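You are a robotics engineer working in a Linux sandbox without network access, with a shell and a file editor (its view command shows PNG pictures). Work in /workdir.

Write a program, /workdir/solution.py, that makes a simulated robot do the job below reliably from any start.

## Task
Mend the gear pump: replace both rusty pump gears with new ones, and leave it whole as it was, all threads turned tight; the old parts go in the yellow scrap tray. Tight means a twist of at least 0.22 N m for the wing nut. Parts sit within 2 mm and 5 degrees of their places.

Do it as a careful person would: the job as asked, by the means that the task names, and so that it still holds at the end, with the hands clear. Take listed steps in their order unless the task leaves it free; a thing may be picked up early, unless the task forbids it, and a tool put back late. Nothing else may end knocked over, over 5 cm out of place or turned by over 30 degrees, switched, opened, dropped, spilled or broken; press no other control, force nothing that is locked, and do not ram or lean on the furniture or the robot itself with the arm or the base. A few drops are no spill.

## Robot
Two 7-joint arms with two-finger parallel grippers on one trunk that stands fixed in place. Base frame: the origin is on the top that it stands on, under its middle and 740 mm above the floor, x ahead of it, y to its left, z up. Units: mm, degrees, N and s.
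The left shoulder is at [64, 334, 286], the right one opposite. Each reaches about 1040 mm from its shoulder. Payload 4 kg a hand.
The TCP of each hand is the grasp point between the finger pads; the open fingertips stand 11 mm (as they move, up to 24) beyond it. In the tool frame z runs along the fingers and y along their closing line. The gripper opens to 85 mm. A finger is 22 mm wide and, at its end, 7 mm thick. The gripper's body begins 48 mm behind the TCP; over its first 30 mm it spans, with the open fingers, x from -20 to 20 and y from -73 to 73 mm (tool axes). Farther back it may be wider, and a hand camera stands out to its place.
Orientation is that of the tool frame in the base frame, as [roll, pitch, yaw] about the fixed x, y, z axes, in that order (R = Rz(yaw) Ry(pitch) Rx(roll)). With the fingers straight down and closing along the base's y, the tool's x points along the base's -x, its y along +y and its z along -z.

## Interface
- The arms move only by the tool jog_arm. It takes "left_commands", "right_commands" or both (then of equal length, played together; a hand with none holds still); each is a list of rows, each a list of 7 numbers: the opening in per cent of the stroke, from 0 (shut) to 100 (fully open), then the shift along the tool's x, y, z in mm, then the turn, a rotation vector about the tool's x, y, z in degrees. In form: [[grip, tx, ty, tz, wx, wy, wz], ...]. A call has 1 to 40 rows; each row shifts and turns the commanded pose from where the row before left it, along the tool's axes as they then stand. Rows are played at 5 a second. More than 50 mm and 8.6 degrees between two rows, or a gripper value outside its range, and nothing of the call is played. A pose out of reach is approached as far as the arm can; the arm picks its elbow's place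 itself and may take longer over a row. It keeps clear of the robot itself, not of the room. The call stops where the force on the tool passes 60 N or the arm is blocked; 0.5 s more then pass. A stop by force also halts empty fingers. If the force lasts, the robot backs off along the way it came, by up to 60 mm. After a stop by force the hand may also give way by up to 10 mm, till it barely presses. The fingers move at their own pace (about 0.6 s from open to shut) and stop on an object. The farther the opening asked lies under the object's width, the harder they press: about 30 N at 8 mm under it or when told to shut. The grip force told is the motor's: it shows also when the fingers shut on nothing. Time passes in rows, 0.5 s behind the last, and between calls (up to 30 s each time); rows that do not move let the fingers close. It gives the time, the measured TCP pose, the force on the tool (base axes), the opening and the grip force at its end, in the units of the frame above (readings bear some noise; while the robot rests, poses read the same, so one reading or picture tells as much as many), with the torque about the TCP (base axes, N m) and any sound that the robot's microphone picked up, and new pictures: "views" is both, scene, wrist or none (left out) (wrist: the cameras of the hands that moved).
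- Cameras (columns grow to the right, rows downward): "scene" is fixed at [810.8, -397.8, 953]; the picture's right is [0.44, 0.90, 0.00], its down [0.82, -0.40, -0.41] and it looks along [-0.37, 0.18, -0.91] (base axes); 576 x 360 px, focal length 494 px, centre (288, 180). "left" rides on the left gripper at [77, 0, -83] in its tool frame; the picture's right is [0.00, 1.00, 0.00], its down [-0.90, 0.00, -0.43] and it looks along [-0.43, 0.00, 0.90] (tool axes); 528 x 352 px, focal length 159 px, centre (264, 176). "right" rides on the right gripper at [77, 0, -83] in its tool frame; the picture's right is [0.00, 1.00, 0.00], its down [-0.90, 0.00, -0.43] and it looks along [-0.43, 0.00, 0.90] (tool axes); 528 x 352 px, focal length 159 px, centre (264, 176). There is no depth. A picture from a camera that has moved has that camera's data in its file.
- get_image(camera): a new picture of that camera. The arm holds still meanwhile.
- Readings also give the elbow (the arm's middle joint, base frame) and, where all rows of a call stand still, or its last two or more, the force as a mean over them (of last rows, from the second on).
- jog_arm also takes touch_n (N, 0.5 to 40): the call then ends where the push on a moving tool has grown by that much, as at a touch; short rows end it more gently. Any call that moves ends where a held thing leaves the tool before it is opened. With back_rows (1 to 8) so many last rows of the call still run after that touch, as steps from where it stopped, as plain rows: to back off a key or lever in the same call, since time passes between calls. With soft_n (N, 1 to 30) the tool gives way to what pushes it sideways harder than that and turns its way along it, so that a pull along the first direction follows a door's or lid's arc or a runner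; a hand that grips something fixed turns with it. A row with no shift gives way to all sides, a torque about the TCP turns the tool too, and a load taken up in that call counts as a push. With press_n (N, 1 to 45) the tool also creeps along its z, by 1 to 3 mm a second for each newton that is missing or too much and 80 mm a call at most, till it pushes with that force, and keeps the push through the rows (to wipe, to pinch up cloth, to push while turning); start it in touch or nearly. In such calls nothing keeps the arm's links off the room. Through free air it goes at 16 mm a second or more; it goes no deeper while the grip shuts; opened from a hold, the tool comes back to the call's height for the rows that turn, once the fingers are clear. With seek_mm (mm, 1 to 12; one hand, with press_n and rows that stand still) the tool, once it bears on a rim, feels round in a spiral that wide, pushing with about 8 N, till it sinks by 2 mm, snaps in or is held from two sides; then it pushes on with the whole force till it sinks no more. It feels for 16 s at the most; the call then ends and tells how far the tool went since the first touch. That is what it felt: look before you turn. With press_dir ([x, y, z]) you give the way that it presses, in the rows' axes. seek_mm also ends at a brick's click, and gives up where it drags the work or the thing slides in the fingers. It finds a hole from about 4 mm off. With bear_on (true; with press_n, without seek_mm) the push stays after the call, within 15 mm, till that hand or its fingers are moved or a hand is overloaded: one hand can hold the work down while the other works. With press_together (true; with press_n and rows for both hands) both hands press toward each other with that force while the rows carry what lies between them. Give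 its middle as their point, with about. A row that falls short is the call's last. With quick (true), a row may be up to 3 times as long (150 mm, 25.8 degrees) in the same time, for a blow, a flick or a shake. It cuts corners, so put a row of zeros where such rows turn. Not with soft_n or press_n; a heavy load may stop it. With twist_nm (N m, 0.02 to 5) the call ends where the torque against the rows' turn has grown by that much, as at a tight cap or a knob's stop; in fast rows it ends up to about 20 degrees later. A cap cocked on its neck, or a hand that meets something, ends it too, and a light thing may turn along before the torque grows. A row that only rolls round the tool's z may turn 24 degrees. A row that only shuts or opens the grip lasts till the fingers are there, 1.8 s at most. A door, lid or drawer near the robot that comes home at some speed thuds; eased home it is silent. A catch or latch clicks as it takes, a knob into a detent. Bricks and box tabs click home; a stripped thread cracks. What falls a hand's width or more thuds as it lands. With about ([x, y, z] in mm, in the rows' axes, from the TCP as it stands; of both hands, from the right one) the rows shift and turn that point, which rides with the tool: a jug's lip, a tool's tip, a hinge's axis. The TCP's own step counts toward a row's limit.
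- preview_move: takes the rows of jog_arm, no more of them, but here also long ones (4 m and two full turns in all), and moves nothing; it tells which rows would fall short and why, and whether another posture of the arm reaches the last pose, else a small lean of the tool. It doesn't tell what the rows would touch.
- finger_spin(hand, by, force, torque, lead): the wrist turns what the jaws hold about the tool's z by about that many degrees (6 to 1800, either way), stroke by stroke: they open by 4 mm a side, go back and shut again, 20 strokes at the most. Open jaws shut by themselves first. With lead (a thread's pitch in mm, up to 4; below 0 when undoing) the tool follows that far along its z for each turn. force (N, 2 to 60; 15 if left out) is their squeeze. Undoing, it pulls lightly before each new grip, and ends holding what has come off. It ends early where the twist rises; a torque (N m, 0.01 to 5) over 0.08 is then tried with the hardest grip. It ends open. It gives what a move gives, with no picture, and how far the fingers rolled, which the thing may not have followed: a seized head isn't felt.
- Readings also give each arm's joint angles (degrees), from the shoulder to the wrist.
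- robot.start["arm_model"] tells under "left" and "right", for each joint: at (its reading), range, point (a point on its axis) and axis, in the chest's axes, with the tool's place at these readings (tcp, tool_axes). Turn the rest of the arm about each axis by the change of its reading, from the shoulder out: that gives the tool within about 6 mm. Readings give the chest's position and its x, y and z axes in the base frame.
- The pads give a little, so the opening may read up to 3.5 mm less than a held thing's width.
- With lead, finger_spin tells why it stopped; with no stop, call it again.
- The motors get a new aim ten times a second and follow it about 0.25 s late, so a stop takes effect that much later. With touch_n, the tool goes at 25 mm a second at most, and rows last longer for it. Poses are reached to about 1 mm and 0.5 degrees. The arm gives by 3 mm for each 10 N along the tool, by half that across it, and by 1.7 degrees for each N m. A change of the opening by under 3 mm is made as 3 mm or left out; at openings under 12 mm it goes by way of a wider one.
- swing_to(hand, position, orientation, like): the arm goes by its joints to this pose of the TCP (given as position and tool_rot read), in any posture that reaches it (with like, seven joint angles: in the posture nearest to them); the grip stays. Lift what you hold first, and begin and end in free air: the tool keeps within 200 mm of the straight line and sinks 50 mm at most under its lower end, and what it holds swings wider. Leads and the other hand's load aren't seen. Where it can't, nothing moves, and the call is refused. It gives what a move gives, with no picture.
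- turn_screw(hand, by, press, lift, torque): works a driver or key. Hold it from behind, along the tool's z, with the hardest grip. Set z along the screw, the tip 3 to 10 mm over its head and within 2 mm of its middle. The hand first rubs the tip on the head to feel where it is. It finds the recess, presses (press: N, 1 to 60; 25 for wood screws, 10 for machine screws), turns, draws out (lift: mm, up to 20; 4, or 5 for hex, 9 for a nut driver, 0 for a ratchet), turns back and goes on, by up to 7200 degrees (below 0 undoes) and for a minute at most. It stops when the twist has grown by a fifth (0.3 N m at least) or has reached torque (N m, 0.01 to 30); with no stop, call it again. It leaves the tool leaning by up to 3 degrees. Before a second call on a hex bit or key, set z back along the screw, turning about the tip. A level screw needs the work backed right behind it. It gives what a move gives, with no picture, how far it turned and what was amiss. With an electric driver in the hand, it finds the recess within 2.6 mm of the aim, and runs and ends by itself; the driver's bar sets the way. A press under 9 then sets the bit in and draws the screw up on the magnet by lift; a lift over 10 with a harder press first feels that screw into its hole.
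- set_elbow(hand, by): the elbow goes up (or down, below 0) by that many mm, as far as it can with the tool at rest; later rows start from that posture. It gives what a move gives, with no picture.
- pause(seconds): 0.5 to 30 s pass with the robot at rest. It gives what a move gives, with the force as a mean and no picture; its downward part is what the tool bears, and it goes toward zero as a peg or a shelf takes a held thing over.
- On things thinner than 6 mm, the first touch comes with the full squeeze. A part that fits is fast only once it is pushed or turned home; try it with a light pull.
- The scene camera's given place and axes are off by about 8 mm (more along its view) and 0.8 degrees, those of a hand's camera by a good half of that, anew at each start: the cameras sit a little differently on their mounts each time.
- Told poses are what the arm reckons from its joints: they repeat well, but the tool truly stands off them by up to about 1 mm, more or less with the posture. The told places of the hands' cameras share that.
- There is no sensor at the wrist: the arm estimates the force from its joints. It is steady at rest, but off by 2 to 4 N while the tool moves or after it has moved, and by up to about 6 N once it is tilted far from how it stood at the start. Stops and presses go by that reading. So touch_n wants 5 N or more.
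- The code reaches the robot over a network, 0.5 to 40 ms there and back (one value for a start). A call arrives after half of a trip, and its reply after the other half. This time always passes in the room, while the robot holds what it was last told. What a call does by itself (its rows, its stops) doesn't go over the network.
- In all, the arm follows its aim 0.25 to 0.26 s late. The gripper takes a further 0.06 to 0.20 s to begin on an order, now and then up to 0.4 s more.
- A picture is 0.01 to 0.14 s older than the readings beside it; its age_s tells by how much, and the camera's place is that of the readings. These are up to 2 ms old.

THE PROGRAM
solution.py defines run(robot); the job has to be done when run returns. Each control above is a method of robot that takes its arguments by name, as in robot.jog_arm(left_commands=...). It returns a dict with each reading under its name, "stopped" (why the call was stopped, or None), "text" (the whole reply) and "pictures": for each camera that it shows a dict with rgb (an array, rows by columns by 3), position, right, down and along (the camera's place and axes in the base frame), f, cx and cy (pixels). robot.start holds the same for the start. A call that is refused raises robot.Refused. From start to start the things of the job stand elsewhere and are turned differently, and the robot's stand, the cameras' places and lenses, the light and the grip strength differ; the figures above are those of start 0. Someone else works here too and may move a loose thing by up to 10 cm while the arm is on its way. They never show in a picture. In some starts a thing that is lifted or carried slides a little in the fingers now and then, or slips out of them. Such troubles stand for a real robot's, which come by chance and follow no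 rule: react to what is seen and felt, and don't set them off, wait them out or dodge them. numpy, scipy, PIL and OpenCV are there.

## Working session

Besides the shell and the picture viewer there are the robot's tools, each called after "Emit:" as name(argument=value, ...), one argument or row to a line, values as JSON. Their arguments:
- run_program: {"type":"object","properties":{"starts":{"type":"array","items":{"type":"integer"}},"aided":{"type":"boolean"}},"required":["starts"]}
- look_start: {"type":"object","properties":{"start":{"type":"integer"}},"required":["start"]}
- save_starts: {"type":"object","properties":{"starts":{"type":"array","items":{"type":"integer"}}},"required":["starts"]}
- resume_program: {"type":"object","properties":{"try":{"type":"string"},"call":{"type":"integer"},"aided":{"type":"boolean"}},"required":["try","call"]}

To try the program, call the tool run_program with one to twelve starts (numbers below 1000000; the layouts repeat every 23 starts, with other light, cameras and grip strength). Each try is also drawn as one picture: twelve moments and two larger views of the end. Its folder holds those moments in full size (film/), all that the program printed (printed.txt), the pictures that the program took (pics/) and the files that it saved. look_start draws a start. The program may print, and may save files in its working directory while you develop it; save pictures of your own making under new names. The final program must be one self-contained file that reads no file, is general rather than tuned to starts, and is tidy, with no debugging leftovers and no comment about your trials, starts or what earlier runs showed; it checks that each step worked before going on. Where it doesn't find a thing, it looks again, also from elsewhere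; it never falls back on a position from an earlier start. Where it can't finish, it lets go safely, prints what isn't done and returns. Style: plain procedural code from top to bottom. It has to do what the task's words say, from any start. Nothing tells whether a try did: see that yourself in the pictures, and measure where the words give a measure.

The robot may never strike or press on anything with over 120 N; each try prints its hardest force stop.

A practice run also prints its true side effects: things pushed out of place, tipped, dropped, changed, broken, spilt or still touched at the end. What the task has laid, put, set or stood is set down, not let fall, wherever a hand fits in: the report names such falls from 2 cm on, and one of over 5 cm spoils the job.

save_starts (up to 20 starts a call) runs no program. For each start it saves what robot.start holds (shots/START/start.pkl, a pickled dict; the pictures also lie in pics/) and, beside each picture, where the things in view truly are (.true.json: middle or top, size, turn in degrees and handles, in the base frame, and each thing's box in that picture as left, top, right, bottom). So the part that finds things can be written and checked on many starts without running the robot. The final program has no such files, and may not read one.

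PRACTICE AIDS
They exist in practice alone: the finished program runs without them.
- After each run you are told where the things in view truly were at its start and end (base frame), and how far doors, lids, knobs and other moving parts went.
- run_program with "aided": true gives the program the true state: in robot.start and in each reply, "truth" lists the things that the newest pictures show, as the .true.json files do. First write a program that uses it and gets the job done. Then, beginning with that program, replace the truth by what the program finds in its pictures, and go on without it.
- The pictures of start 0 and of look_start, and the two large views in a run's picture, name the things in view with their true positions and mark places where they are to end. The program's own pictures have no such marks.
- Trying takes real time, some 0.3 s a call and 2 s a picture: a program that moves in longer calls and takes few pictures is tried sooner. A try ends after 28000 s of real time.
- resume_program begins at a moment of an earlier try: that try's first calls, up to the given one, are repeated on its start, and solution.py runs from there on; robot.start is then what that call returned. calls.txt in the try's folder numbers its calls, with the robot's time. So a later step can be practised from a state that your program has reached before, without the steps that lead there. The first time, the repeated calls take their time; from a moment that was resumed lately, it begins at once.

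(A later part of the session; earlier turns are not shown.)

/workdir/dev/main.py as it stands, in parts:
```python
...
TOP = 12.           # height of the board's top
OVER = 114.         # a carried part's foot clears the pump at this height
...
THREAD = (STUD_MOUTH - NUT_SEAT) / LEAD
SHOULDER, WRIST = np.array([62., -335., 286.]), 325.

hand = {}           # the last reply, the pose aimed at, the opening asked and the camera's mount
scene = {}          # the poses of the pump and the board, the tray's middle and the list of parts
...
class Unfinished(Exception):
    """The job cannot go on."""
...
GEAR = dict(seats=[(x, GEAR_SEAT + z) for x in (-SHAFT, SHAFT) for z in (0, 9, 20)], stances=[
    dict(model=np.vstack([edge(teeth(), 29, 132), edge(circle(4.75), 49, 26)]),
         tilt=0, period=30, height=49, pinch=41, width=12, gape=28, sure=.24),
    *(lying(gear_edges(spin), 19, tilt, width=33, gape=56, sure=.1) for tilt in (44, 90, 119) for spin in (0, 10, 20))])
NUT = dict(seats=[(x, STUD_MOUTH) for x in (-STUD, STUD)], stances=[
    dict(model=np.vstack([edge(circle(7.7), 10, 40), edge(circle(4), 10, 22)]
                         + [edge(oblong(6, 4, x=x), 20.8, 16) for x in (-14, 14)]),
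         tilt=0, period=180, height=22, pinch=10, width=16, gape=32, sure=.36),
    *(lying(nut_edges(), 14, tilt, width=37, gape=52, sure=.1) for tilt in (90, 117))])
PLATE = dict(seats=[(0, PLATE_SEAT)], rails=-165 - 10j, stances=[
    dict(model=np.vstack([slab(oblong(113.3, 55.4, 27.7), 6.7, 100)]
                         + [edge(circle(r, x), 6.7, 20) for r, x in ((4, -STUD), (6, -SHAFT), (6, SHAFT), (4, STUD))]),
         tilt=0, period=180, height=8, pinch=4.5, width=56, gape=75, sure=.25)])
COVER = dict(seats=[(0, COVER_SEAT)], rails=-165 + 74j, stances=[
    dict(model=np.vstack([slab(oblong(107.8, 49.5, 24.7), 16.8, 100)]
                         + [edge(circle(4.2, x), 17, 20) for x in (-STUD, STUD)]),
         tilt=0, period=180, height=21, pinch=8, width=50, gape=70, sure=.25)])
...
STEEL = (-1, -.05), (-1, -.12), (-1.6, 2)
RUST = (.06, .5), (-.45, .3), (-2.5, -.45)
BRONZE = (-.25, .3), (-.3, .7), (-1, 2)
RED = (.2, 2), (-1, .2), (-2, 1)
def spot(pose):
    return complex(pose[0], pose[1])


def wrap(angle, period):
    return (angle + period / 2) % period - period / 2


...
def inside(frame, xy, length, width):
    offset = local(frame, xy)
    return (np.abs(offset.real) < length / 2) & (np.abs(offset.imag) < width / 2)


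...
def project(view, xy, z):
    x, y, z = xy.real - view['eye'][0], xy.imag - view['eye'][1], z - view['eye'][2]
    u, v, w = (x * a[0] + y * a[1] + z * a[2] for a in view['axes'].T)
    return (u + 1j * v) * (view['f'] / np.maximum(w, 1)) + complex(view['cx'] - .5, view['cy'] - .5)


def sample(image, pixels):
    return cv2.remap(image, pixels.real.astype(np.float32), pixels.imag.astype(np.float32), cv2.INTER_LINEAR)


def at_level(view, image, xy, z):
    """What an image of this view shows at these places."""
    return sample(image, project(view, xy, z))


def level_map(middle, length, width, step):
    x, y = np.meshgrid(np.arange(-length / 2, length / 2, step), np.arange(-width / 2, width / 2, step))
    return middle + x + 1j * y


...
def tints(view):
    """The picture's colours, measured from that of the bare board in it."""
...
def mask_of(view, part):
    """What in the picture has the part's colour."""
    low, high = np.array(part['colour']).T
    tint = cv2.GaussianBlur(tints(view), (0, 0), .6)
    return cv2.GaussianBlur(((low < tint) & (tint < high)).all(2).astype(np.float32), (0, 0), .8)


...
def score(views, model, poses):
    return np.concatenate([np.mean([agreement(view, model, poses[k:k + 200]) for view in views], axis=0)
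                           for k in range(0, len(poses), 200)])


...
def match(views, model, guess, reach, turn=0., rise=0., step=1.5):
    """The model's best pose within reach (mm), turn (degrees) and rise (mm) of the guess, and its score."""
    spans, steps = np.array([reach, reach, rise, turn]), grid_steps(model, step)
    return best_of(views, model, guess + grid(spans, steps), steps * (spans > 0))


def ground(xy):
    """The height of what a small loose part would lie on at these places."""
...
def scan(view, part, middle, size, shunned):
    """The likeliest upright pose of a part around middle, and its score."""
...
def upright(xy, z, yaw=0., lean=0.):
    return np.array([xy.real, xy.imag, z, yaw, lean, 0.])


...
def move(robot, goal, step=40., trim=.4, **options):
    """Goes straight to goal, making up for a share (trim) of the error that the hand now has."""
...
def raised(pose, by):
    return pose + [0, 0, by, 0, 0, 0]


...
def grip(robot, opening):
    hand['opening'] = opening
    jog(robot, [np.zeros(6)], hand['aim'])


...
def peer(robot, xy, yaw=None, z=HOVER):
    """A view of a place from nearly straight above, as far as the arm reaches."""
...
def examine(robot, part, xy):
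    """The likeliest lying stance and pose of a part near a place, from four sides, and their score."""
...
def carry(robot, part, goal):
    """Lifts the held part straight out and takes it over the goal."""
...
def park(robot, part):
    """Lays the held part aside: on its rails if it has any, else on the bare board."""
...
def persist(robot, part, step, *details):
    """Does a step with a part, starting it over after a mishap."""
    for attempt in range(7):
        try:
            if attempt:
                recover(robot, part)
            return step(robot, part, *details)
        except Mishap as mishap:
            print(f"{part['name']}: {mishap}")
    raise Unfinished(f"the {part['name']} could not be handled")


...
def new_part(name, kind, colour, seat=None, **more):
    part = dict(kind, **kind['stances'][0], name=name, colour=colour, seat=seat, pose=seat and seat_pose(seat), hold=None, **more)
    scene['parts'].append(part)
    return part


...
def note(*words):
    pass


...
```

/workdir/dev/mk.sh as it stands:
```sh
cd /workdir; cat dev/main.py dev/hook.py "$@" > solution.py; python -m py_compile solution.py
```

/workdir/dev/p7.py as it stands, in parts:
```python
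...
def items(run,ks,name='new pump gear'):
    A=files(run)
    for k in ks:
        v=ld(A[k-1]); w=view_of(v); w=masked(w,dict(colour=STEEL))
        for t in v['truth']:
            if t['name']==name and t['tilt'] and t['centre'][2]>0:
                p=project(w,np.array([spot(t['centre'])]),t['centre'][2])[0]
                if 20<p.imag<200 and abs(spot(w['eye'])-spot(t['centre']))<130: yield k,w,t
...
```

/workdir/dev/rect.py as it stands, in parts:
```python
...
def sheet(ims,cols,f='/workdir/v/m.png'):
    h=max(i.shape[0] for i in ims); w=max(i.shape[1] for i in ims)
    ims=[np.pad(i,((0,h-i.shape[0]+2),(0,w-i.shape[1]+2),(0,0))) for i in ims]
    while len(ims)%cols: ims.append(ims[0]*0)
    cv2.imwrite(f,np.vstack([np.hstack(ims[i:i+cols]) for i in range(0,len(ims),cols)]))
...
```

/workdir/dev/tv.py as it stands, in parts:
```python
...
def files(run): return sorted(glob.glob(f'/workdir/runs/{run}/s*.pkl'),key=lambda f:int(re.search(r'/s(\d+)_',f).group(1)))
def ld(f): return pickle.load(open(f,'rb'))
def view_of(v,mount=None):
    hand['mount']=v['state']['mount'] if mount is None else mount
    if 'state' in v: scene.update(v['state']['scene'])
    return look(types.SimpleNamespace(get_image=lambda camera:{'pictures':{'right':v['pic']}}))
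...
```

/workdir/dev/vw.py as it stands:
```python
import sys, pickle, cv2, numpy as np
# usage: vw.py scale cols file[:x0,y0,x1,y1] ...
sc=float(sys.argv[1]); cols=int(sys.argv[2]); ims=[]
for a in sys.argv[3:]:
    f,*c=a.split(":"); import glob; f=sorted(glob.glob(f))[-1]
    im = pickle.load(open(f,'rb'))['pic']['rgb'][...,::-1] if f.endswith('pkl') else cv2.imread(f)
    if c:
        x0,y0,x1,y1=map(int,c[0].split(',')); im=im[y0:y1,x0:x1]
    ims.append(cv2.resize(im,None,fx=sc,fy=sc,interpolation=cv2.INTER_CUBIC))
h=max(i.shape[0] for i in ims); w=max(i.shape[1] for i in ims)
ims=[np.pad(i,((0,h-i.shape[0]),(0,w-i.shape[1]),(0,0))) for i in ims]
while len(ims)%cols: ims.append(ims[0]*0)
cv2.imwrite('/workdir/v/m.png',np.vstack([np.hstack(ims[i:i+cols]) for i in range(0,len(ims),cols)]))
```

```bash
cd /workdir && cat > dev/state.py <<'E'

def restore(robot):
    hand['mount'] = np.array([2.62, -4., 2.72, .48, -.88, .16]); hand['opening'] = 40.
    scene.update(pump=np.array([475.93, -184.18, 12., -.13]), board=np.array([476.5, -194.4, 12., -.31]), tray=np.array([688., -141.4, 12., 0.]))
    P = [new_part('wing nut', NUT, STEEL, out=0.) for _ in range(2)] + [new_part('cover', COVER, RED), new_part('wear plate', PLATE, BRONZE)] + [new_part('rusty gear', GEAR, RUST) for _ in range(2)] + [new_part('new gear', GEAR, STEEL) for _ in range(2)]
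    for p, q in zip(P, ([411.67, -78.21, 12, -12.87], [542.36, -78.88, 12, 10.34], [312.67, -118.91, 22, -1.11], [311.06, -203.12, 22, -.24], [647.94, -151.15, 16, -1.69], [692.23, -171.03, 16, -16.4], [715.82, -335.82, 12, 21.95], [477.13, -78.66, 12, 0])): p['pose'] = np.array(q, float)
    return P
def _near(part, xy):
    c = [t for t in _D['truth'] or [] if t['name'].startswith(part['name'].split()[0]) and t['name'].endswith(part['name'].split()[-1])]
    known = [spot(p['pose']) for p in scene['parts'] if p is not part and p['pose'] is not None and p['name'] == part['name']]
    c = [t for t in c if all(abs(spot(t['centre']) - k) > 10 for k in known) and t['centre'][2] > 0]
    return min(c, key=lambda t: abs(spot(t['centre']) - xy)) if c else None
def drop(robot, part, xy, z=OVER, lean=0, way=30):
    carry(robot, part, np.r_[xy.real, xy.imag, 0, 0])
    if lean: move(robot, upright(spot(hand['aim']), hand['aim'][2], hand['aim'][3], lean))
    if z < OVER: move(robot, raised(hand['aim'], z - OVER))
    hand['opening'] = part['width'] + 10
    move(robot, hand['aim'] + [np.real(way), np.imag(way), 0, 0, 0, 0], 10)
    part.update(hold=None, pose=np.r_[xy.real, xy.imag, TOP, 0.]); hand['opening'] = 60
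    note('DROP', part['name'], xy, z, lean)
E
cat > dev/x2.py <<'E'

def search(robot, part):
    xy = spot(part['pose']); part.update(part['stances'][0], pose=None, seat=None)
    peer(robot, xy, z=170); t = _near(part, xy)
    if t is None: raise Unfinished('lost')
    note('TRUTH', t['name'], t['centre'], t['tilt'], t['yaw'], t['foot_top_z']); xy = spot(t['centre'])
    if t['tilt'] < 10:
        part['pose'] = scan(peer(robot, xy), part, xy, 50, [])[0]
    else:
        st, pose, mark = examine(robot, part, xy + 3 - 3j); part.update(st, pose=pose)
def mend(robot):
    P = restore(robot); pump = spot(scene['pump'])
    for part, drops in ((P[0], ((405 - 85j, 114, 0, -10j), (405 - 85j, 114, 40, 10), (400 - 290j, 50, 50, 10))), (P[7], ((400 - 90j, 30, 35, 5), (560 - 275j, 25, 50, 5j)))):
        try:
            for d in drops:
                persist(robot, part, pick_upright); drop(robot, part, *d)
            persist(robot, part, pick_upright); park(robot, part)
        except (Unfinished, Mishap) as m:
            print('gave up', m); grip(robot, 60)
    r = P[4]
    try:
        persist(robot, r, pick, pump); drop(robot, r, 585 - 215j, 60, 20, 5j); persist(robot, r, throw_out)
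    except (Unfinished, Mishap) as m: print('gave up', m)
E
sed -i 's/for attempt in range(7):/for attempt in range(TRIES):/; s/^SHOULDER, WRIST/TRIES = 7\nSHOULDER, WRIST/' dev/main.py; echo "TRIES = 3" > dev/few.py; sh dev/mk.sh dev/state.py dev/x2.py dev/few.py
```

```text
(no output)
```

Emit:
resume_program(
  try="018_start4",
  call=321,
  aided=true,
)

```text
start 4: the program ran to its end; ended at 942 s after 312 calls; force stops 0; side effects: gp worn1 on the floor; picture: runs/020_start4/film.png
truly, at the start (base frame, mm): new pump gear middle [345.0, -181.0, 37.0], turned 4.0 degrees; new pump gear middle [715.0, -335.0, 37.0], turned -7.0 degrees; bronze wear plate middle [475.0, -183.0, 64.0], turned 0.0 degrees; red pump cover middle [475.0, -183.0, 79.0], turned 0.0 degrees; wing nut middle [432.0, -183.0, 97.0], turned 0.0 degrees; wing nut middle [518.0, -183.0, 97.0], turned 0.0 degrees; scrap top [690.0, -140.0, 16.0], turned 0.0 degrees; gear pump leaflet middle [428.0, 103.0, 133.0], turned -6.0 degrees; red pump body middle [475.0, -183.0, 56.0], turned 0.0 degrees; gear pump job board middle [475.0, -195.0, 11.0], turned 0.0 degrees
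truly, at the end (base frame, mm): new pump gear middle [539.0, -265.0, 29.0], turned -68.0 degrees; new pump gear middle [715.0, -335.0, 37.0], turned -7.0 degrees; bronze wear plate middle [311.0, -203.0, 26.0], turned 0.0 degrees; red pump cover middle [312.0, -119.0, 33.0], turned 0.0 degrees; wing nut middle [405.0, -290.0, 23.0], turned 4.0 degrees; wing nut middle [542.0, -79.0, 23.0], turned 11.0 degrees; rusty pump gear middle [482.0, -325.0, 28.0], turned -70.0 degrees; scrap top [538.0, -970.0, -732.0], turned -113.0 degrees; red pump body middle [475.0, -184.0, 56.0], turned 0.0 degrees; gear pump job board middle [475.0, -195.0, 11.0], turned 0.0 degrees; gear pump leaflet middle [428.0, 103.0, 133.0], turned -6.0 degrees
gave up the arm fell short of its aim
new gear: the fingers met something at the new gear
new gear: the fingers met something at the new gear
new gear: the fingers met something at the new gear
gave up the new gear could not be handled
rusty gear: the arm fell short of its aim
rusty gear: the arm fell short of its aim
rusty gear: the rusty gear did not stay where it was set
gave up the rusty gear could not be handled
The pump is mended.
t 942.3
```

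```bash
cd /workdir; cut -c1-250 runs/020_start4/log.txt | head -120
```

```text
 505.8 == pick_upright wing nut
 508.0 s001 sight wing  [411.5 -78.6  12.  -12.9] 0.70 err 0.5 -0.6 0.0 0.1 
 513.5 s002 pick wing  [411.5 -78.1  12.  -12.9] 0.64 err 0.5 -0.1 0.0 0.1 
 523.2   jog drop-move [404.1, -95.5, 140.2] [0.2, 0.3, 0.1] -0.01 25.6 ['heard: thud']
 524.6 DROP wing nut (405-85j) 114 0
 524.6 == pick_upright wing nut
 527.3 s003 sight wing  [404.5 -93.3  12.    9.9] 0.35 err 0.5 1.7 0.0 8.9 
 528.1 TRUTH wing nut [404.0, -95.0, 23.0] 0 1.0 [12.0, 34.0]
 529.1 s005 scan wing  [404.7 -95.8  12.    0.9] 0.72 err 0.7 -0.8 0.0 -0.1 
 530.0 s006 sight wing  [404.7 -95.8  12.   -0. ] 0.70 err 0.7 -0.8 0.0 -1.0 
 534.7 s007 pick wing  [404.2 -95.3  12.   -0. ] 0.67 err 0.2 -0.3 0.0 -1.0 
 546.5   jog drop-move [405.4, -84.9, 135.8] [-1.9, -2.7, -2.0] 0.19 25.6 ['heard: thud']
 547.8 DROP wing nut (405-85j) 114 40
 547.8 == pick_upright wing nut
 550.7 s008 sight wing  [399.7 -79.9  12.    0.4] 0.07 err -23.3 -21.9 5.0 -4.6 tilt 118 
 551.6 TRUTH wing nut [423.0, -58.0, 19.0] 118 5.0 [7.0, 31.0]
 559.2 s013 EXAMINE (426-61j) 117 [423.9 -55.   12.  -86.9] 0.30 ([423.0, -58.0, 19.0], 118)
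 567.3 s014 pick wing 117 [423.4 -54.9  12.  -86.9] 0.35 err 0.4 3.1 5.0 88.1 tilt 118 
 598.6 s016 sight wing  [ 479.5 -290.7   12.   -11. ] 0.31 err 0.5 2.3 0.0 -13.0 
 599.7 TRUTH wing nut [479.0, -293.0, 23.0] 0 2.0 [12.0, 34.0]
 600.7 s018 scan wing  [ 479.6 -293.7   12.     0.9] 0.64 err 0.6 -0.7 0.0 -1.1 
 601.5 s019 sight wing  [ 479.8 -293.7   12.     1.4] 0.64 err 0.8 -0.7 0.0 -0.6 
 606.3 s020 pick wing  [ 479.  -293.3   12.     1.4] 0.67 err -0.0 -0.3 0.0 -0.6 
 615.9   jog drop-move [392.5, -290.4, 138.2] [-2.3, -1.2, -1.8] 0.04 16.1 ['right hand out of reach, approached as far as the arm can: row 4 (row 4: joint 4 at its end (1 is at the shoulder); short by 1.0 mm and 5.0 degrees)']
 617.4   jog drop-move [393.1, -290.2, 137.2] [-0.9, -1.7, -1.3] 0.08 16.1 ['right hand out of reach, approached as far as the arm can: row 1 (row 1: joint 4 at its end (1 is at the shoulder); short by 32.0 mm and 5.0 degrees)']
 618.2   jog grip [393.2, -290.1, 137.2] [-0.8, -1.6, -1.1] 0.08 60.4 ['heard: thud']
 619.4 == pick_upright new gear
 622.1 s021 sight gear  [477.7 -79.2  12.   -0.3] 0.66 err 0.7 -0.2 0.0 -0.3 
 625.9 s022 pick gear  [477.  -79.   12.   -0.3] 0.61 err 0.0 0.0 0.0 -0.3 
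 639.5 DROP new gear (400-90j) 30 35
 639.5 == pick_upright new gear
 642.5 s023 sight gear  [392.1 -84.3  12.   12.6] 0.12 err 18.1 2.7 13.0 -7.4 tilt 119 
 643.6 TRUTH new pump gear [374.0, -87.0, 29.0] 119 -70.0 [-1.0, 58.0]
 649.0 s028 EXAMINE (377-90j) 119 [378.6 -86.2  12.   18.2] 0.07 ([374.0, -87.0, 29.0], 119)
 659.6 s029 pick gear 119 [379.9 -84.3  12.   18.2] 0.37 err 5.9 2.7 13.0 -1.8 tilt 119 
 693.6 s031 sight gear  [ 546.1 -288.6   12.    18.2] 0.08 err -11.9 2.4 14.0 -6.8 tilt 45 
 694.6 TRUTH new pump gear [558.0, -291.0, 33.0] 45 175.0 [-2.0, 67.0]
 701.6 s036 EXAMINE (561-294j) 44 [ 557.1 -294.4   12.  -126.8] 0.10 ([558.0, -291.0, 33.0], 45)
 708.2 s037 pick gear 44 [ 557.3 -293.2   12.  -126.8] 0.30 err -0.7 -2.2 14.0 -1.8 tilt 45 
 738.8 s039 sight gear  [ 544.8 -286.4   12.    14.9] 0.65 err 0.8 -0.4 0.0 -0.1 
 742.8 s040 pick gear  [ 544.6 -286.2   12.    14.9] 0.60 err 0.6 -0.2 0.0 -0.1 
 758.4 DROP new gear (560-275j) 25 50
 758.4 == pick_upright new gear
 763.0 s041 sight gear  [ 555.8 -267.6   12.     5.7] 0.11 err 16.8 -2.6 16.0 13.7 tilt 119 
 764.0 TRUTH new pump gear [539.0, -265.0, 29.0] 119 -68.0 [-4.0, 61.0]
 769.6 s046 EXAMINE (542-268j) 119 [ 543.3 -265.3   12.     3.6] 0.07 ([539.0, -265.0, 29.0], 119)
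 779.8 s047 pick gear 119 [ 546.  -264.6   12.     3.6] 0.45 err 7.0 0.4 16.0 11.6 tilt 119 
 784.5 !! recover new gear [ 543.6 -264.    33.8    3.9   -0.1    0.4] 55.9
 792.9 TRUTH new pump gear [539.0, -265.0, 29.0] 119 -68.0 [-4.0, 61.0]
 800.4 s052 EXAMINE (542-268j) 119 [ 543.6 -265.5   12.     3.9] 0.06 ([539.0, -265.0, 29.0], 119)
 810.9 s053 pick gear 119 [ 540.6 -264.8   12.     3.9] 0.38 err 1.6 0.2 16.0 11.9 tilt 119 
 815.7 !! recover new gear [ 544.3 -264.4   33.5    3.9   -0.1    0.7] 55.9
 824.0 TRUTH new pump gear [539.0, -265.0, 29.0] 119 -68.0 [-4.0, 61.0]
 830.5 s058 EXAMINE (542-268j) 119 [ 544.  -265.2   12.     4.9] 0.07 ([539.0, -265.0, 29.0], 119)
 840.7 s059 pick gear 119 [ 547.  -264.4   12.     4.9] 0.43 err 8.0 0.6 16.0 12.9 tilt 119 
 846.8 == pick rusty gear
 855.1 s060 sight gear  [ 648.3 -150.9   16.    -1.3] 0.32 err 1.3 0.1 0.0 -2.3 
 858.9 s061 pick gear  [ 647.5 -150.6   16.    -1.3] 0.44 err 0.5 0.4 0.0 -2.3 
 871.9 DROP rusty gear (585-215j) 60 20
 871.9 == throw_out rusty gear
 874.1 s062 sight gear  [ 580.9 -221.7   12.     9.1] 0.03 err -49.1 7.3 16.0 -9.9 tilt 119 
 875.0 TRUTH rusty pump gear [630.0, -229.0, 29.0] 119 109.0 [-4.0, 61.0]
 881.2 s067 EXAMINE (633-232j) 119 [ 628.3 -228.1   12.   158.3] 0.20 ([630.0, -229.0, 29.0], 119)
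 887.8 s068 pick gear 119 [ 626.2 -227.2   12.   158.3] 0.41 err -3.8 1.8 16.0 -10.7 tilt 119 
 890.6 !! recover rusty gear [ 631.5 -225.2   39.3 -201.5    0.7   -0.7] 58.0
 895.1 !! recover rusty gear [ 628.1 -227.2  120.6 -201.6    0.5    0.8] 66.0
 898.0 TRUTH rusty pump gear [630.0, -229.0, 28.0] 119 109.0 [-4.0, 61.0]
 903.6 s073 EXAMINE (633-232j) 119 [ 628.3 -228.2   12.   159.4] 0.15 ([630.0, -229.0, 28.0], 119)
 909.4 s074 pick gear 119 [ 625.9 -228.3   12.   159.4] 0.38 err -4.1 0.7 16.0 -9.6 tilt 119 
 938.1 LOWER rusty gear off [ 0.2 -0.3 -0. ] then [0.2 0.1] short -3.8 hold [  0.2 -14.9   0.3] F [-1.5 -2.   0.1]
 940.6   jog rise_to-move [488.2, -334.6, 146.1] [-1.0, -1.7, 0.5] -0.17 56.4 ['heard: thud, thud']
```

View /workdir/runs/020_start4/film.png

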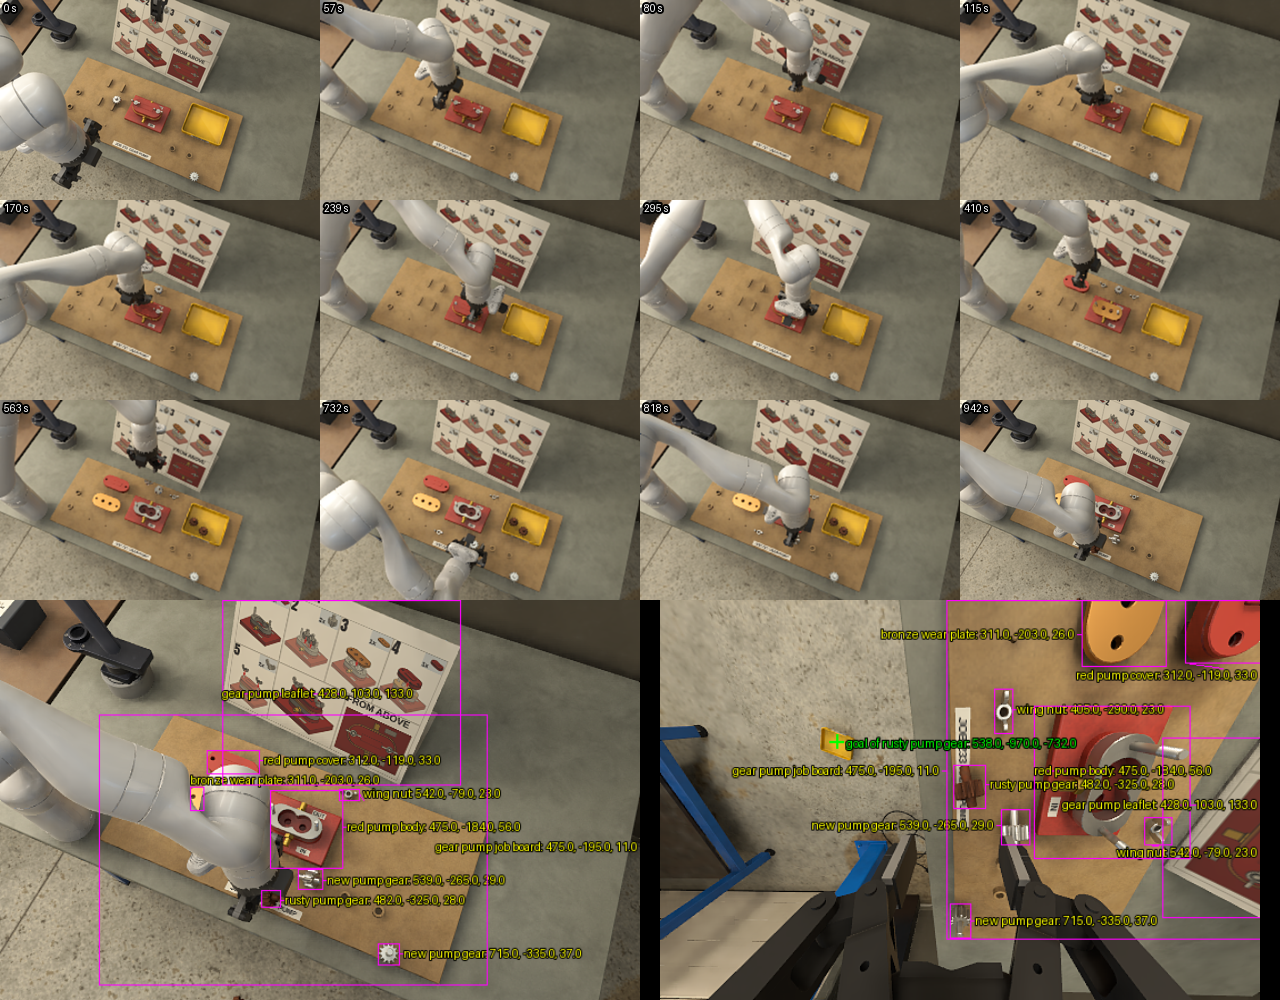

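```bash
cd /workdir && ls runs/020_start4 | grep "^s0[67]" | tr '\n' ' '; python dev/vw.py 0.85 3 'runs/020_start4/s068*' 'runs/020_start4/s069*' 'runs/020_start4/s074*' 'runs/020_start4/s075*' 'runs/020_start4/s076*' 'runs/020_start4/s047*'; tail -32 runs/020_start4/calls.txt | tr '\n' ';'
```

```text
s060_sight-peer.pkl s061_pick.pkl s062_sight-peer.pkl s063_search-peer.pkl s064_examine-peer.pkl s065_examine-peer.pkl s066_examine-peer.pkl s067_examine-peer.pkl s068_throw_out-pick.pkl s069_search-peer.pkl s070_examine-peer.pkl s071_examine-peer.pkl s072_examine-peer.pkl s073_examine-peer.pkl s074_throw_out-pick.pkl s075_scrap-tray_spot.pkl 602 893.2 s jog_arm;603 895.1 s jog_arm;604 896.0 s jog_arm;605 896.7 s jog_arm;606 898.0 s jog_arm;607 898.0 s get_image;608 899.4 s jog_arm;609 899.4 s get_image;610 901.0 s jog_arm;611 901.0 s get_image;612 902.4 s jog_arm;613 902.4 s get_image;614 903.6 s jog_arm;615 903.6 s get_image;616 906.2 s jog_arm;617 909.4 s jog_arm;618 909.4 s get_image;619 911.0 s jog_arm;620 912.0 s jog_arm;621 912.9 s jog_arm;622 913.8 s jog_arm;623 919.3 s jog_arm;624 921.1 s jog_arm;625 922.6 s jog_arm;626 928.5 s jog_arm;627 928.5 s get_image;628 931.1 s jog_arm;629 935.0 s jog_arm;630 938.1 s jog_arm;631 939.1 s jog_arm;632 940.6 s jog_arm;633 942.3 s jog_arm;Traceback (most recent call last):
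  File "/workdir/dev/vw.py", line 5, in <module>
    f,*c=a.split(":"); import glob; f=sorted(glob.glob(f))[-1]
                                      ~~~~~~~~~~~~~~~~~~~~^^^^
IndexError: list index out of range
```

View /workdir/v/m.png

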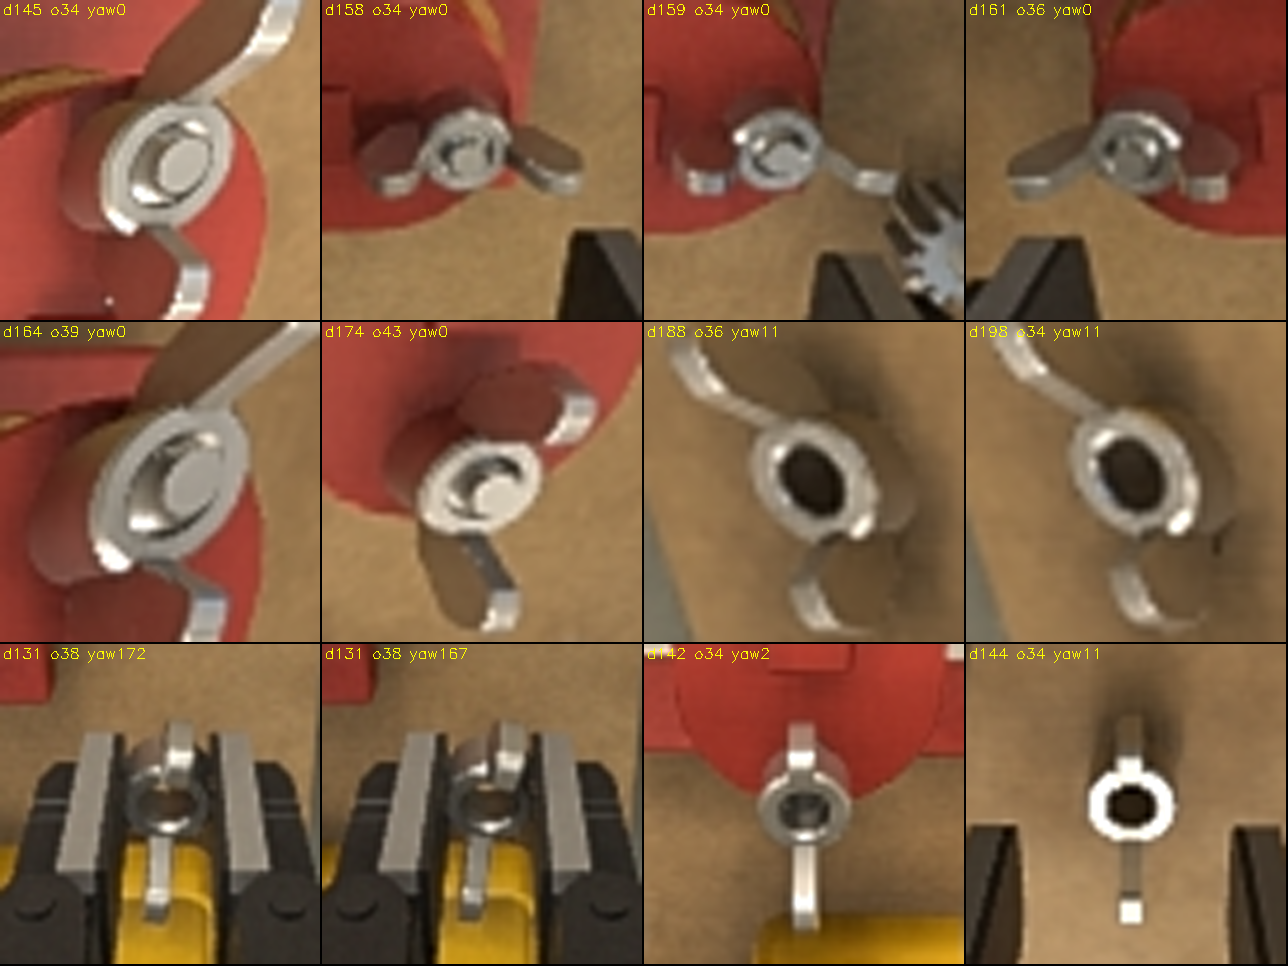

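```bash
cd /workdir && python dev/vw.py 0.8 3 'runs/020_start4/s068*' 'runs/020_start4/s069*' 'runs/020_start4/s074*' 'runs/020_start4/s075*' 'runs/020_start4/s047*' 'runs/020_start4/s014*'
```

```text
(no output)
```

View /workdir/v/m.png

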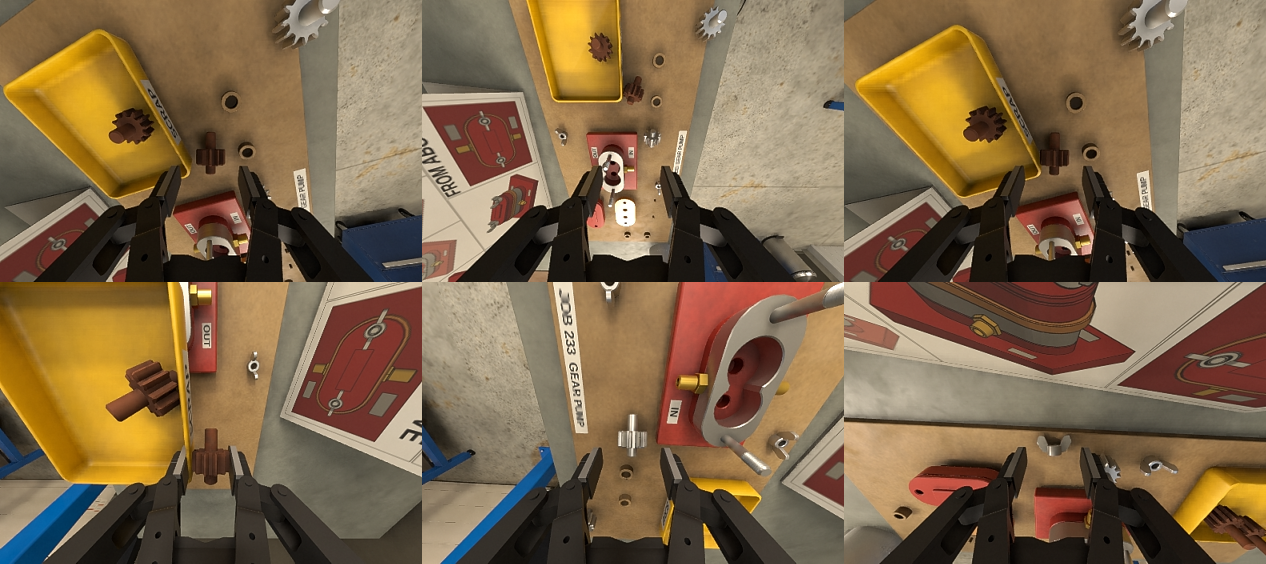

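```bash
cd /workdir
grep -n -i "left the tool\|thud" runs/01[1-6]_start*/printed.txt runs/01[1-6]_start*/log.txt 2>/dev/null | cut -c1-260 | head
cat > dev/p12.py <<'E'
from tv import *
def odd(w): return cv2.GaussianBlur((np.abs(cv2.GaussianBlur(tints(w),(0,0),.6))>[.07,.1,.6]).any(2).astype(np.float32),(0,0),.8)
def ring(run,k,part,kind):
    A=files(run); vs=[]
    for j in k:
        v=ld(A[j-1]); w=view_of(v)
        vs.append(dict(w,mask=cv2.dilate(mask_of(w,part) if kind==0 else odd(w),np.ones((3,3)))))
    return vs,v['truth']
def ex(vs,part,xy):
    g=np.r_[xy.real,xy.imag,ground(np.array([xy])),0]
    r=[(st,*match(vs,st['model'],g,10,180,step=2.5)) for st in part['stances'][1:]]
    b=max(r,key=lambda f:f[2]); o=max([f[2] for f in r if f[0]['tilt']!=b[0]['tilt']])
    e=score([{k:x for k,x in v.items() if k!='mask'} for v in vs],b[0]['model'],b[1][None])[0]
    return f"{b[0]['tilt']:3d} {b[1][0]:4.0f} {b[1][1]:4.0f} {wrap(b[1][3],360):4.0f} tot {b[2]:5.2f} margin {b[2]-o:.2f} edge {e:.2f}"
G=dict(GEAR,colour=STEEL); N=dict(NUT,colour=STEEL); R=dict(GEAR,colour=RUST)
if __name__=='__main__':
  for run,k,part,pl in (('020_start4',13,N,[423-58j,440-30j,475-145j]),('020_start4',28,G,[374-87j,411-78j,400-30j]),('020_start4',36,G,[558-291j,520-325j,540-360j,615-273j]),('020_start4',46,G,[539-265j,490-325j,475-222j,475-184j]),('020_start4',46,N,[490-325j,615-273j,475-222j]),('020_start4',67,R,[630-229j,615-273j,560-200j])):
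    V=[ring(run,range(k-3,k+1),part,kind)[0] for kind in(0,1)]
    for xy in pl: print(k,xy,' | '.join(ex(vs,part,xy) for vs in V))
E
cd dev && time python p12.py
```

```text
runs/011_start1/printed.txt:159:MOVE TROUBLE t 449.3 [ 614.5 -322.6   94.1] yaw 0.8 err [-0.5  -0.6  -0.03] [-0.2 -0.  -0.2] F [0.9, 0.7, 1.8] Tz -0.18 op 0.0 26.9 [-30.6, 68.4, -75.4, 78.5, 65.7, 81.2, 137.6] stopped in row 6 (right hand): the held thing left
runs/011_start1/printed.txt:160:['the left upper arm leant on something, up to 6 N', 'hardest press of base, trunk or arm so far: 48 N', 'stops so far: 1', 'stopped in row 6 (right hand): the held thing left the tool; the commanded pose is now the measured one
runs/012_start5/printed.txt:3:14 ['stopped in row 9 (right hand): the held thing left the tool; the commanded pose is now the measured one']
runs/012_start5/printed.txt:17:MOVE TROUBLE 351.1 [ 406.4 -140.5  122.5] [ 406. -141.  122.] 0.0 ['stopped in row 6 (right hand): the held thing left the tool; the commanded pose is now the measured one']
runs/012_start6/printed.txt:5:MOVE TROUBLE 450.1 [ 359.9 -206.3  135.1] [ 360.28 -206.16  135.  ] 0.0 ['heard: thud', 'stopped in row 2 (right hand): the held thing left the tool; the commanded pose is now the measured one']
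runs/012_start6/printed.txt:7:MOVE TROUBLE 452.8 [ 359.7 -206.4  158.7] [ 359.9  -206.6   158.35] 0.0 ['stopped in row 1 (right hand): the held thing left the tool; the commanded pose is now the measured one']
runs/014_start5/printed.txt:3:s14 [ 437.3 -186.1  122.5] 0.0 -0.06 [0.6, -1.1, 1.1] stopped in row 8 (right hand): the held thing left the tool; [([426.0, -170.0, 105.0], 5.0, 0), ([394.0, -90.0, 97.0], 112.0, 0), ([410.0, -130.0, 56.0], 112.0, 0)]
13 (423-58j) 117  424  -55  -87 tot  0.30 margin 0.15 edge 0.35 | 117  424  -55  -87 tot  0.33 margin 0.15 edge 0.35
13 (440-30j)  90  451  -28  -25 tot  0.07 margin 0.02 edge 0.08 |  90  453  -30 -148 tot  0.08 margin 0.02 edge 0.09
13 (475-145j)  90  464 -159  -47 tot -0.25 margin 0.04 edge 0.16 |  90  464 -152  -52 tot  0.13 margin 0.04 edge 0.17
28 (374-87j) 119  379  -86   18 tot  0.07 margin 0.05 edge 0.17 | 119  365  -98 -135 tot  0.18 margin 0.03 edge 0.20
28 (411-78j)  90  397  -85   -2 tot -0.17 margin 0.04 edge 0.12 |  90  398  -88    4 tot -0.11 margin 0.03 edge 0.13
28 (400-30j)  44  404  -17 -100 tot  0.08 margin 0.01 edge 0.09 |  44  411  -17  -96 tot  0.10 margin 0.03 edge 0.10
36 (558-291j)  44  557 -294 -127 tot  0.10 margin 0.13 edge 0.17 |  44  557 -294 -127 tot  0.13 margin 0.13 edge 0.17
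36 (520-325j)  90  521 -337   97 tot  0.05 margin 0.05 edge 0.15 |  90  514 -338   97 tot  0.11 margin 0.07 edge 0.16
36 (540-360j) 119  543 -371  -89 tot  0.07 margin 0.01 edge 0.09 | 119  543 -371  -89 tot  0.08 margin 0.00 edge 0.09
36 (615-273j) 119  627 -264   25 tot -0.35 margin 0.07 edge 0.15 | 119  627 -264   25 tot -0.27 margin 0.06 edge 0.15
46 (539-265j) 119  543 -265    4 tot  0.07 margin 0.07 edge 0.18 | 119  543 -265    4 tot  0.13 margin 0.08 edge 0.17
46 (490-325j)  90  485 -337  108 tot  0.13 margin 0.08 edge 0.19 |  90  483 -338  108 tot  0.16 margin 0.08 edge 0.19
46 (475-222j)  90  486 -213 -155 tot -0.13 margin 0.03 edge 0.17 |  90  486 -213 -155 tot  0.17 margin 0.03 edge 0.17
46 (475-184j)  90  468 -194 -153 tot -0.17 margin 0.01 edge 0.18 |  90  468 -194 -153 tot  0.15 margin 0.05 edge 0.18
46 (490-325j) 117  489 -338  122 tot  0.03 margin 0.02 edge 0.07 | 117  488 -337  120 tot  0.05 margin 0.00 edge 0.07
46 (615-273j)  90  614 -271  -14 tot -0.39 margin 0.02 edge 0.11 |  90  602 -269   -2 tot -0.24 margin 0.01 edge 0.09
46 (475-222j)  90  465 -216   56 tot -0.18 margin 0.04 edge 0.13 |  90  480 -214  158 tot  0.15 margin 0.02 edge 0.15
67 (630-229j) 119  628 -228  158 tot  0.20 margin 0.16 edge 0.25 | 119  628 -228  158 tot  0.23 margin 0.16 edge 0.25
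67 (615-273j) 119  621 -260  -81 tot -0.28 margin 0.03 edge 0.07 | 119  625 -259   40 tot -0.19 margin 0.02 edge 0.10
67 (560-200j) 119  562 -193  178 tot -0.13 margin 0.01 edge 0.26 |  90  546 -188   33 tot  0.12 margin 0.00 edge 0.14
real	0m44.539s
user	0m44.366s
sys	0m0.300s
```

```bash
cd /workdir && cat > dev/p13.py <<'E'
from tv import *
from scipy.ndimage import maximum_filter
def signs(view,part,middle):
    xy = level_map(middle, 240, 336, 2)
    pixels = project(view, xy, ground(xy) + 15)
    coloured = sample(mask_of(view, part), pixels)
    busy = np.linalg.norm(sample(view['field'], 2 * pixels), axis=2)
    near, wide = (cv2.GaussianBlur(coloured, (0, 0), s) for s in (4.5, 14))
    b = cv2.GaussianBlur(busy, (0, 0), 5)
    s = (near - wide) * (inside(scene['board'], xy, 840, 380) & (pixels.imag > 5) & (pixels.imag < 200))
    pk = (s == maximum_filter(s, 17)) & (s > .08)
    o=np.argsort(-s[pk]); return xy[pk][o], s[pk][o], b[pk][o], s, near[pk][o]
ims=[]
for run,k,col in (('020_start4',9,STEEL),('020_start4',24,STEEL),('020_start4',32,STEEL),('020_start4',42,STEEL),('020_start4',63,RUST),('019_start2',14,STEEL),('019_start2',20,STEEL),('019_start2',33,STEEL),('019_start2',43,STEEL),('019_start2',54,STEEL),('019_start2',59,STEEL),('016_start8',36,STEEL)):
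    v=ld(files(run)[k-1]); w=view_of(v)
    if 'tray' not in scene or np.ndim(scene['tray'])==0 or len(scene['tray'])!=4 or run[:3]=='016': scene['tray']=np.array([689,-140,12,0.]); scene['parts']=[]
    xy,s,b,S,n=signs(w,dict(colour=col),spot(w['eye']))
    out=[]
    for p,a,c,nn in list(zip(xy,s,b,n))[:7]:
        t=min([t for t in v['truth'] if t['name'].endswith(('gear','nut'))],key=lambda t:abs(spot(t['centre'])-p)); d=abs(spot(t['centre'])-p)
        out.append(f"{a:.2f}/{c:.2f} "+(f"{t['name'][:3].upper()}{t['tilt']}+{d:.0f}" if d<16 else f"({p.real:.0f},{p.imag:.0f})"))
    print(run[:3],k,' | '.join(out))
    xy=level_map(spot(w['eye']),240,336,2); im=at_level(w,w['rgb'],xy,25)[...,::-1]
    ims.append(cv2.resize(np.hstack([im,np.dstack([np.clip(S*400,0,255)]*3).astype(np.uint8)])[::-1],None,fx=1.3,fy=1.3))
sheet(ims,4)
E
cd dev && python p13.py
```

```text
020 9 0.51/0.36 NEW0+5 | 0.45/0.34 (434,-177) | 0.40/0.12 (510,-27) | 0.28/0.35 (492,-211) | 0.25/0.13 (340,-33) | 0.25/0.14 (304,-33) | 0.24/0.39 (504,-143)
020 24 0.56/0.51 NEW119+1 | 0.46/0.32 (433,-177) | 0.41/0.11 (505,-29) | 0.30/0.33 (487,-209) | 0.24/0.15 (313,-33) | 0.22/0.36 (501,-143)
020 32 0.47/0.40 (441,-192) | 0.45/0.38 NEW45+5 | 0.41/0.40 (519,-184) | 0.37/0.11 (647,-360) | 0.21/0.44 (511,-226) | 0.16/0.46 (479,-330) | 0.16/0.45 (527,-330)
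020 42 0.59/0.53 NEW119+1 | 0.38/0.12 (662,-359) | 0.37/0.44 (518,-177) | 0.19/0.44 (532,-329) | 0.18/0.40 (460,-157) | 0.16/0.44 (458,-329) | 0.12/0.16 (458,-357)
020 63 0.63/0.42 RUS119+1 | 0.53/0.27 RUS0+1 | 0.44/0.30 (543,-178) | 0.38/0.37 (483,-220) | 0.35/0.37 (483,-144) | 0.11/0.44 (483,-182)
019 14 0.56/0.36 NEW119+1 | 0.52/0.48 NEW119+1 | 0.31/0.41 (533,-156) | 0.25/0.40 (505,-224) | 0.24/0.37 (423,-154) | 0.23/0.42 (423,-330) | 0.23/0.41 WIN0+2
019 20 0.55/0.34 NEW119+3 | 0.40/0.43 (403,-148) | 0.36/0.11 (595,-356) | 0.32/0.37 (521,-150) | 0.25/0.38 WIN0+3 | 0.24/0.42 (507,-224) | 0.22/0.42 (427,-328)
019 33 0.36/0.11 (537,-31) | 0.28/0.27 (535,-209) | 0.28/0.38 (505,-141) | 0.25/0.11 (343,-31) | 0.23/0.38 WIN0+4 | 0.21/0.33 (425,-211) | 0.15/0.25 WIN0+6
019 43 0.57/0.37 NEW119+4 | 0.46/0.39 (400,-145) | 0.29/0.34 NEW44+4 | 0.26/0.33 WIN0+3 | 0.24/0.36 (508,-223) | 0.24/0.12 (386,-357) | 0.23/0.11 (616,-353)
019 54 0.34/0.10 (585,-360) | 0.27/0.37 WIN0+3 | 0.26/0.44 (507,-226) | 0.26/0.43 NEW44+6 | 0.25/0.33 WIN0+3 | 0.24/0.40 (423,-330) | 0.22/0.39 (529,-330)
019 59 0.34/0.11 (579,-360) | 0.27/0.45 (507,-226) | 0.27/0.41 NEW43+7 | 0.26/0.35 WIN0+4 | 0.25/0.32 WIN0+4 | 0.23/0.40 (423,-330) | 0.23/0.40 (529,-330)
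016 36 0.65/0.42 NEW119+6 | 0.48/0.09 (544,-27) | 0.48/0.09 (544,-29) | 0.43/0.07 (544,-361) | 0.34/0.13 (740,-355) | 0.33/0.11 (674,-35) | 0.33/0.12 (740,-37)
```

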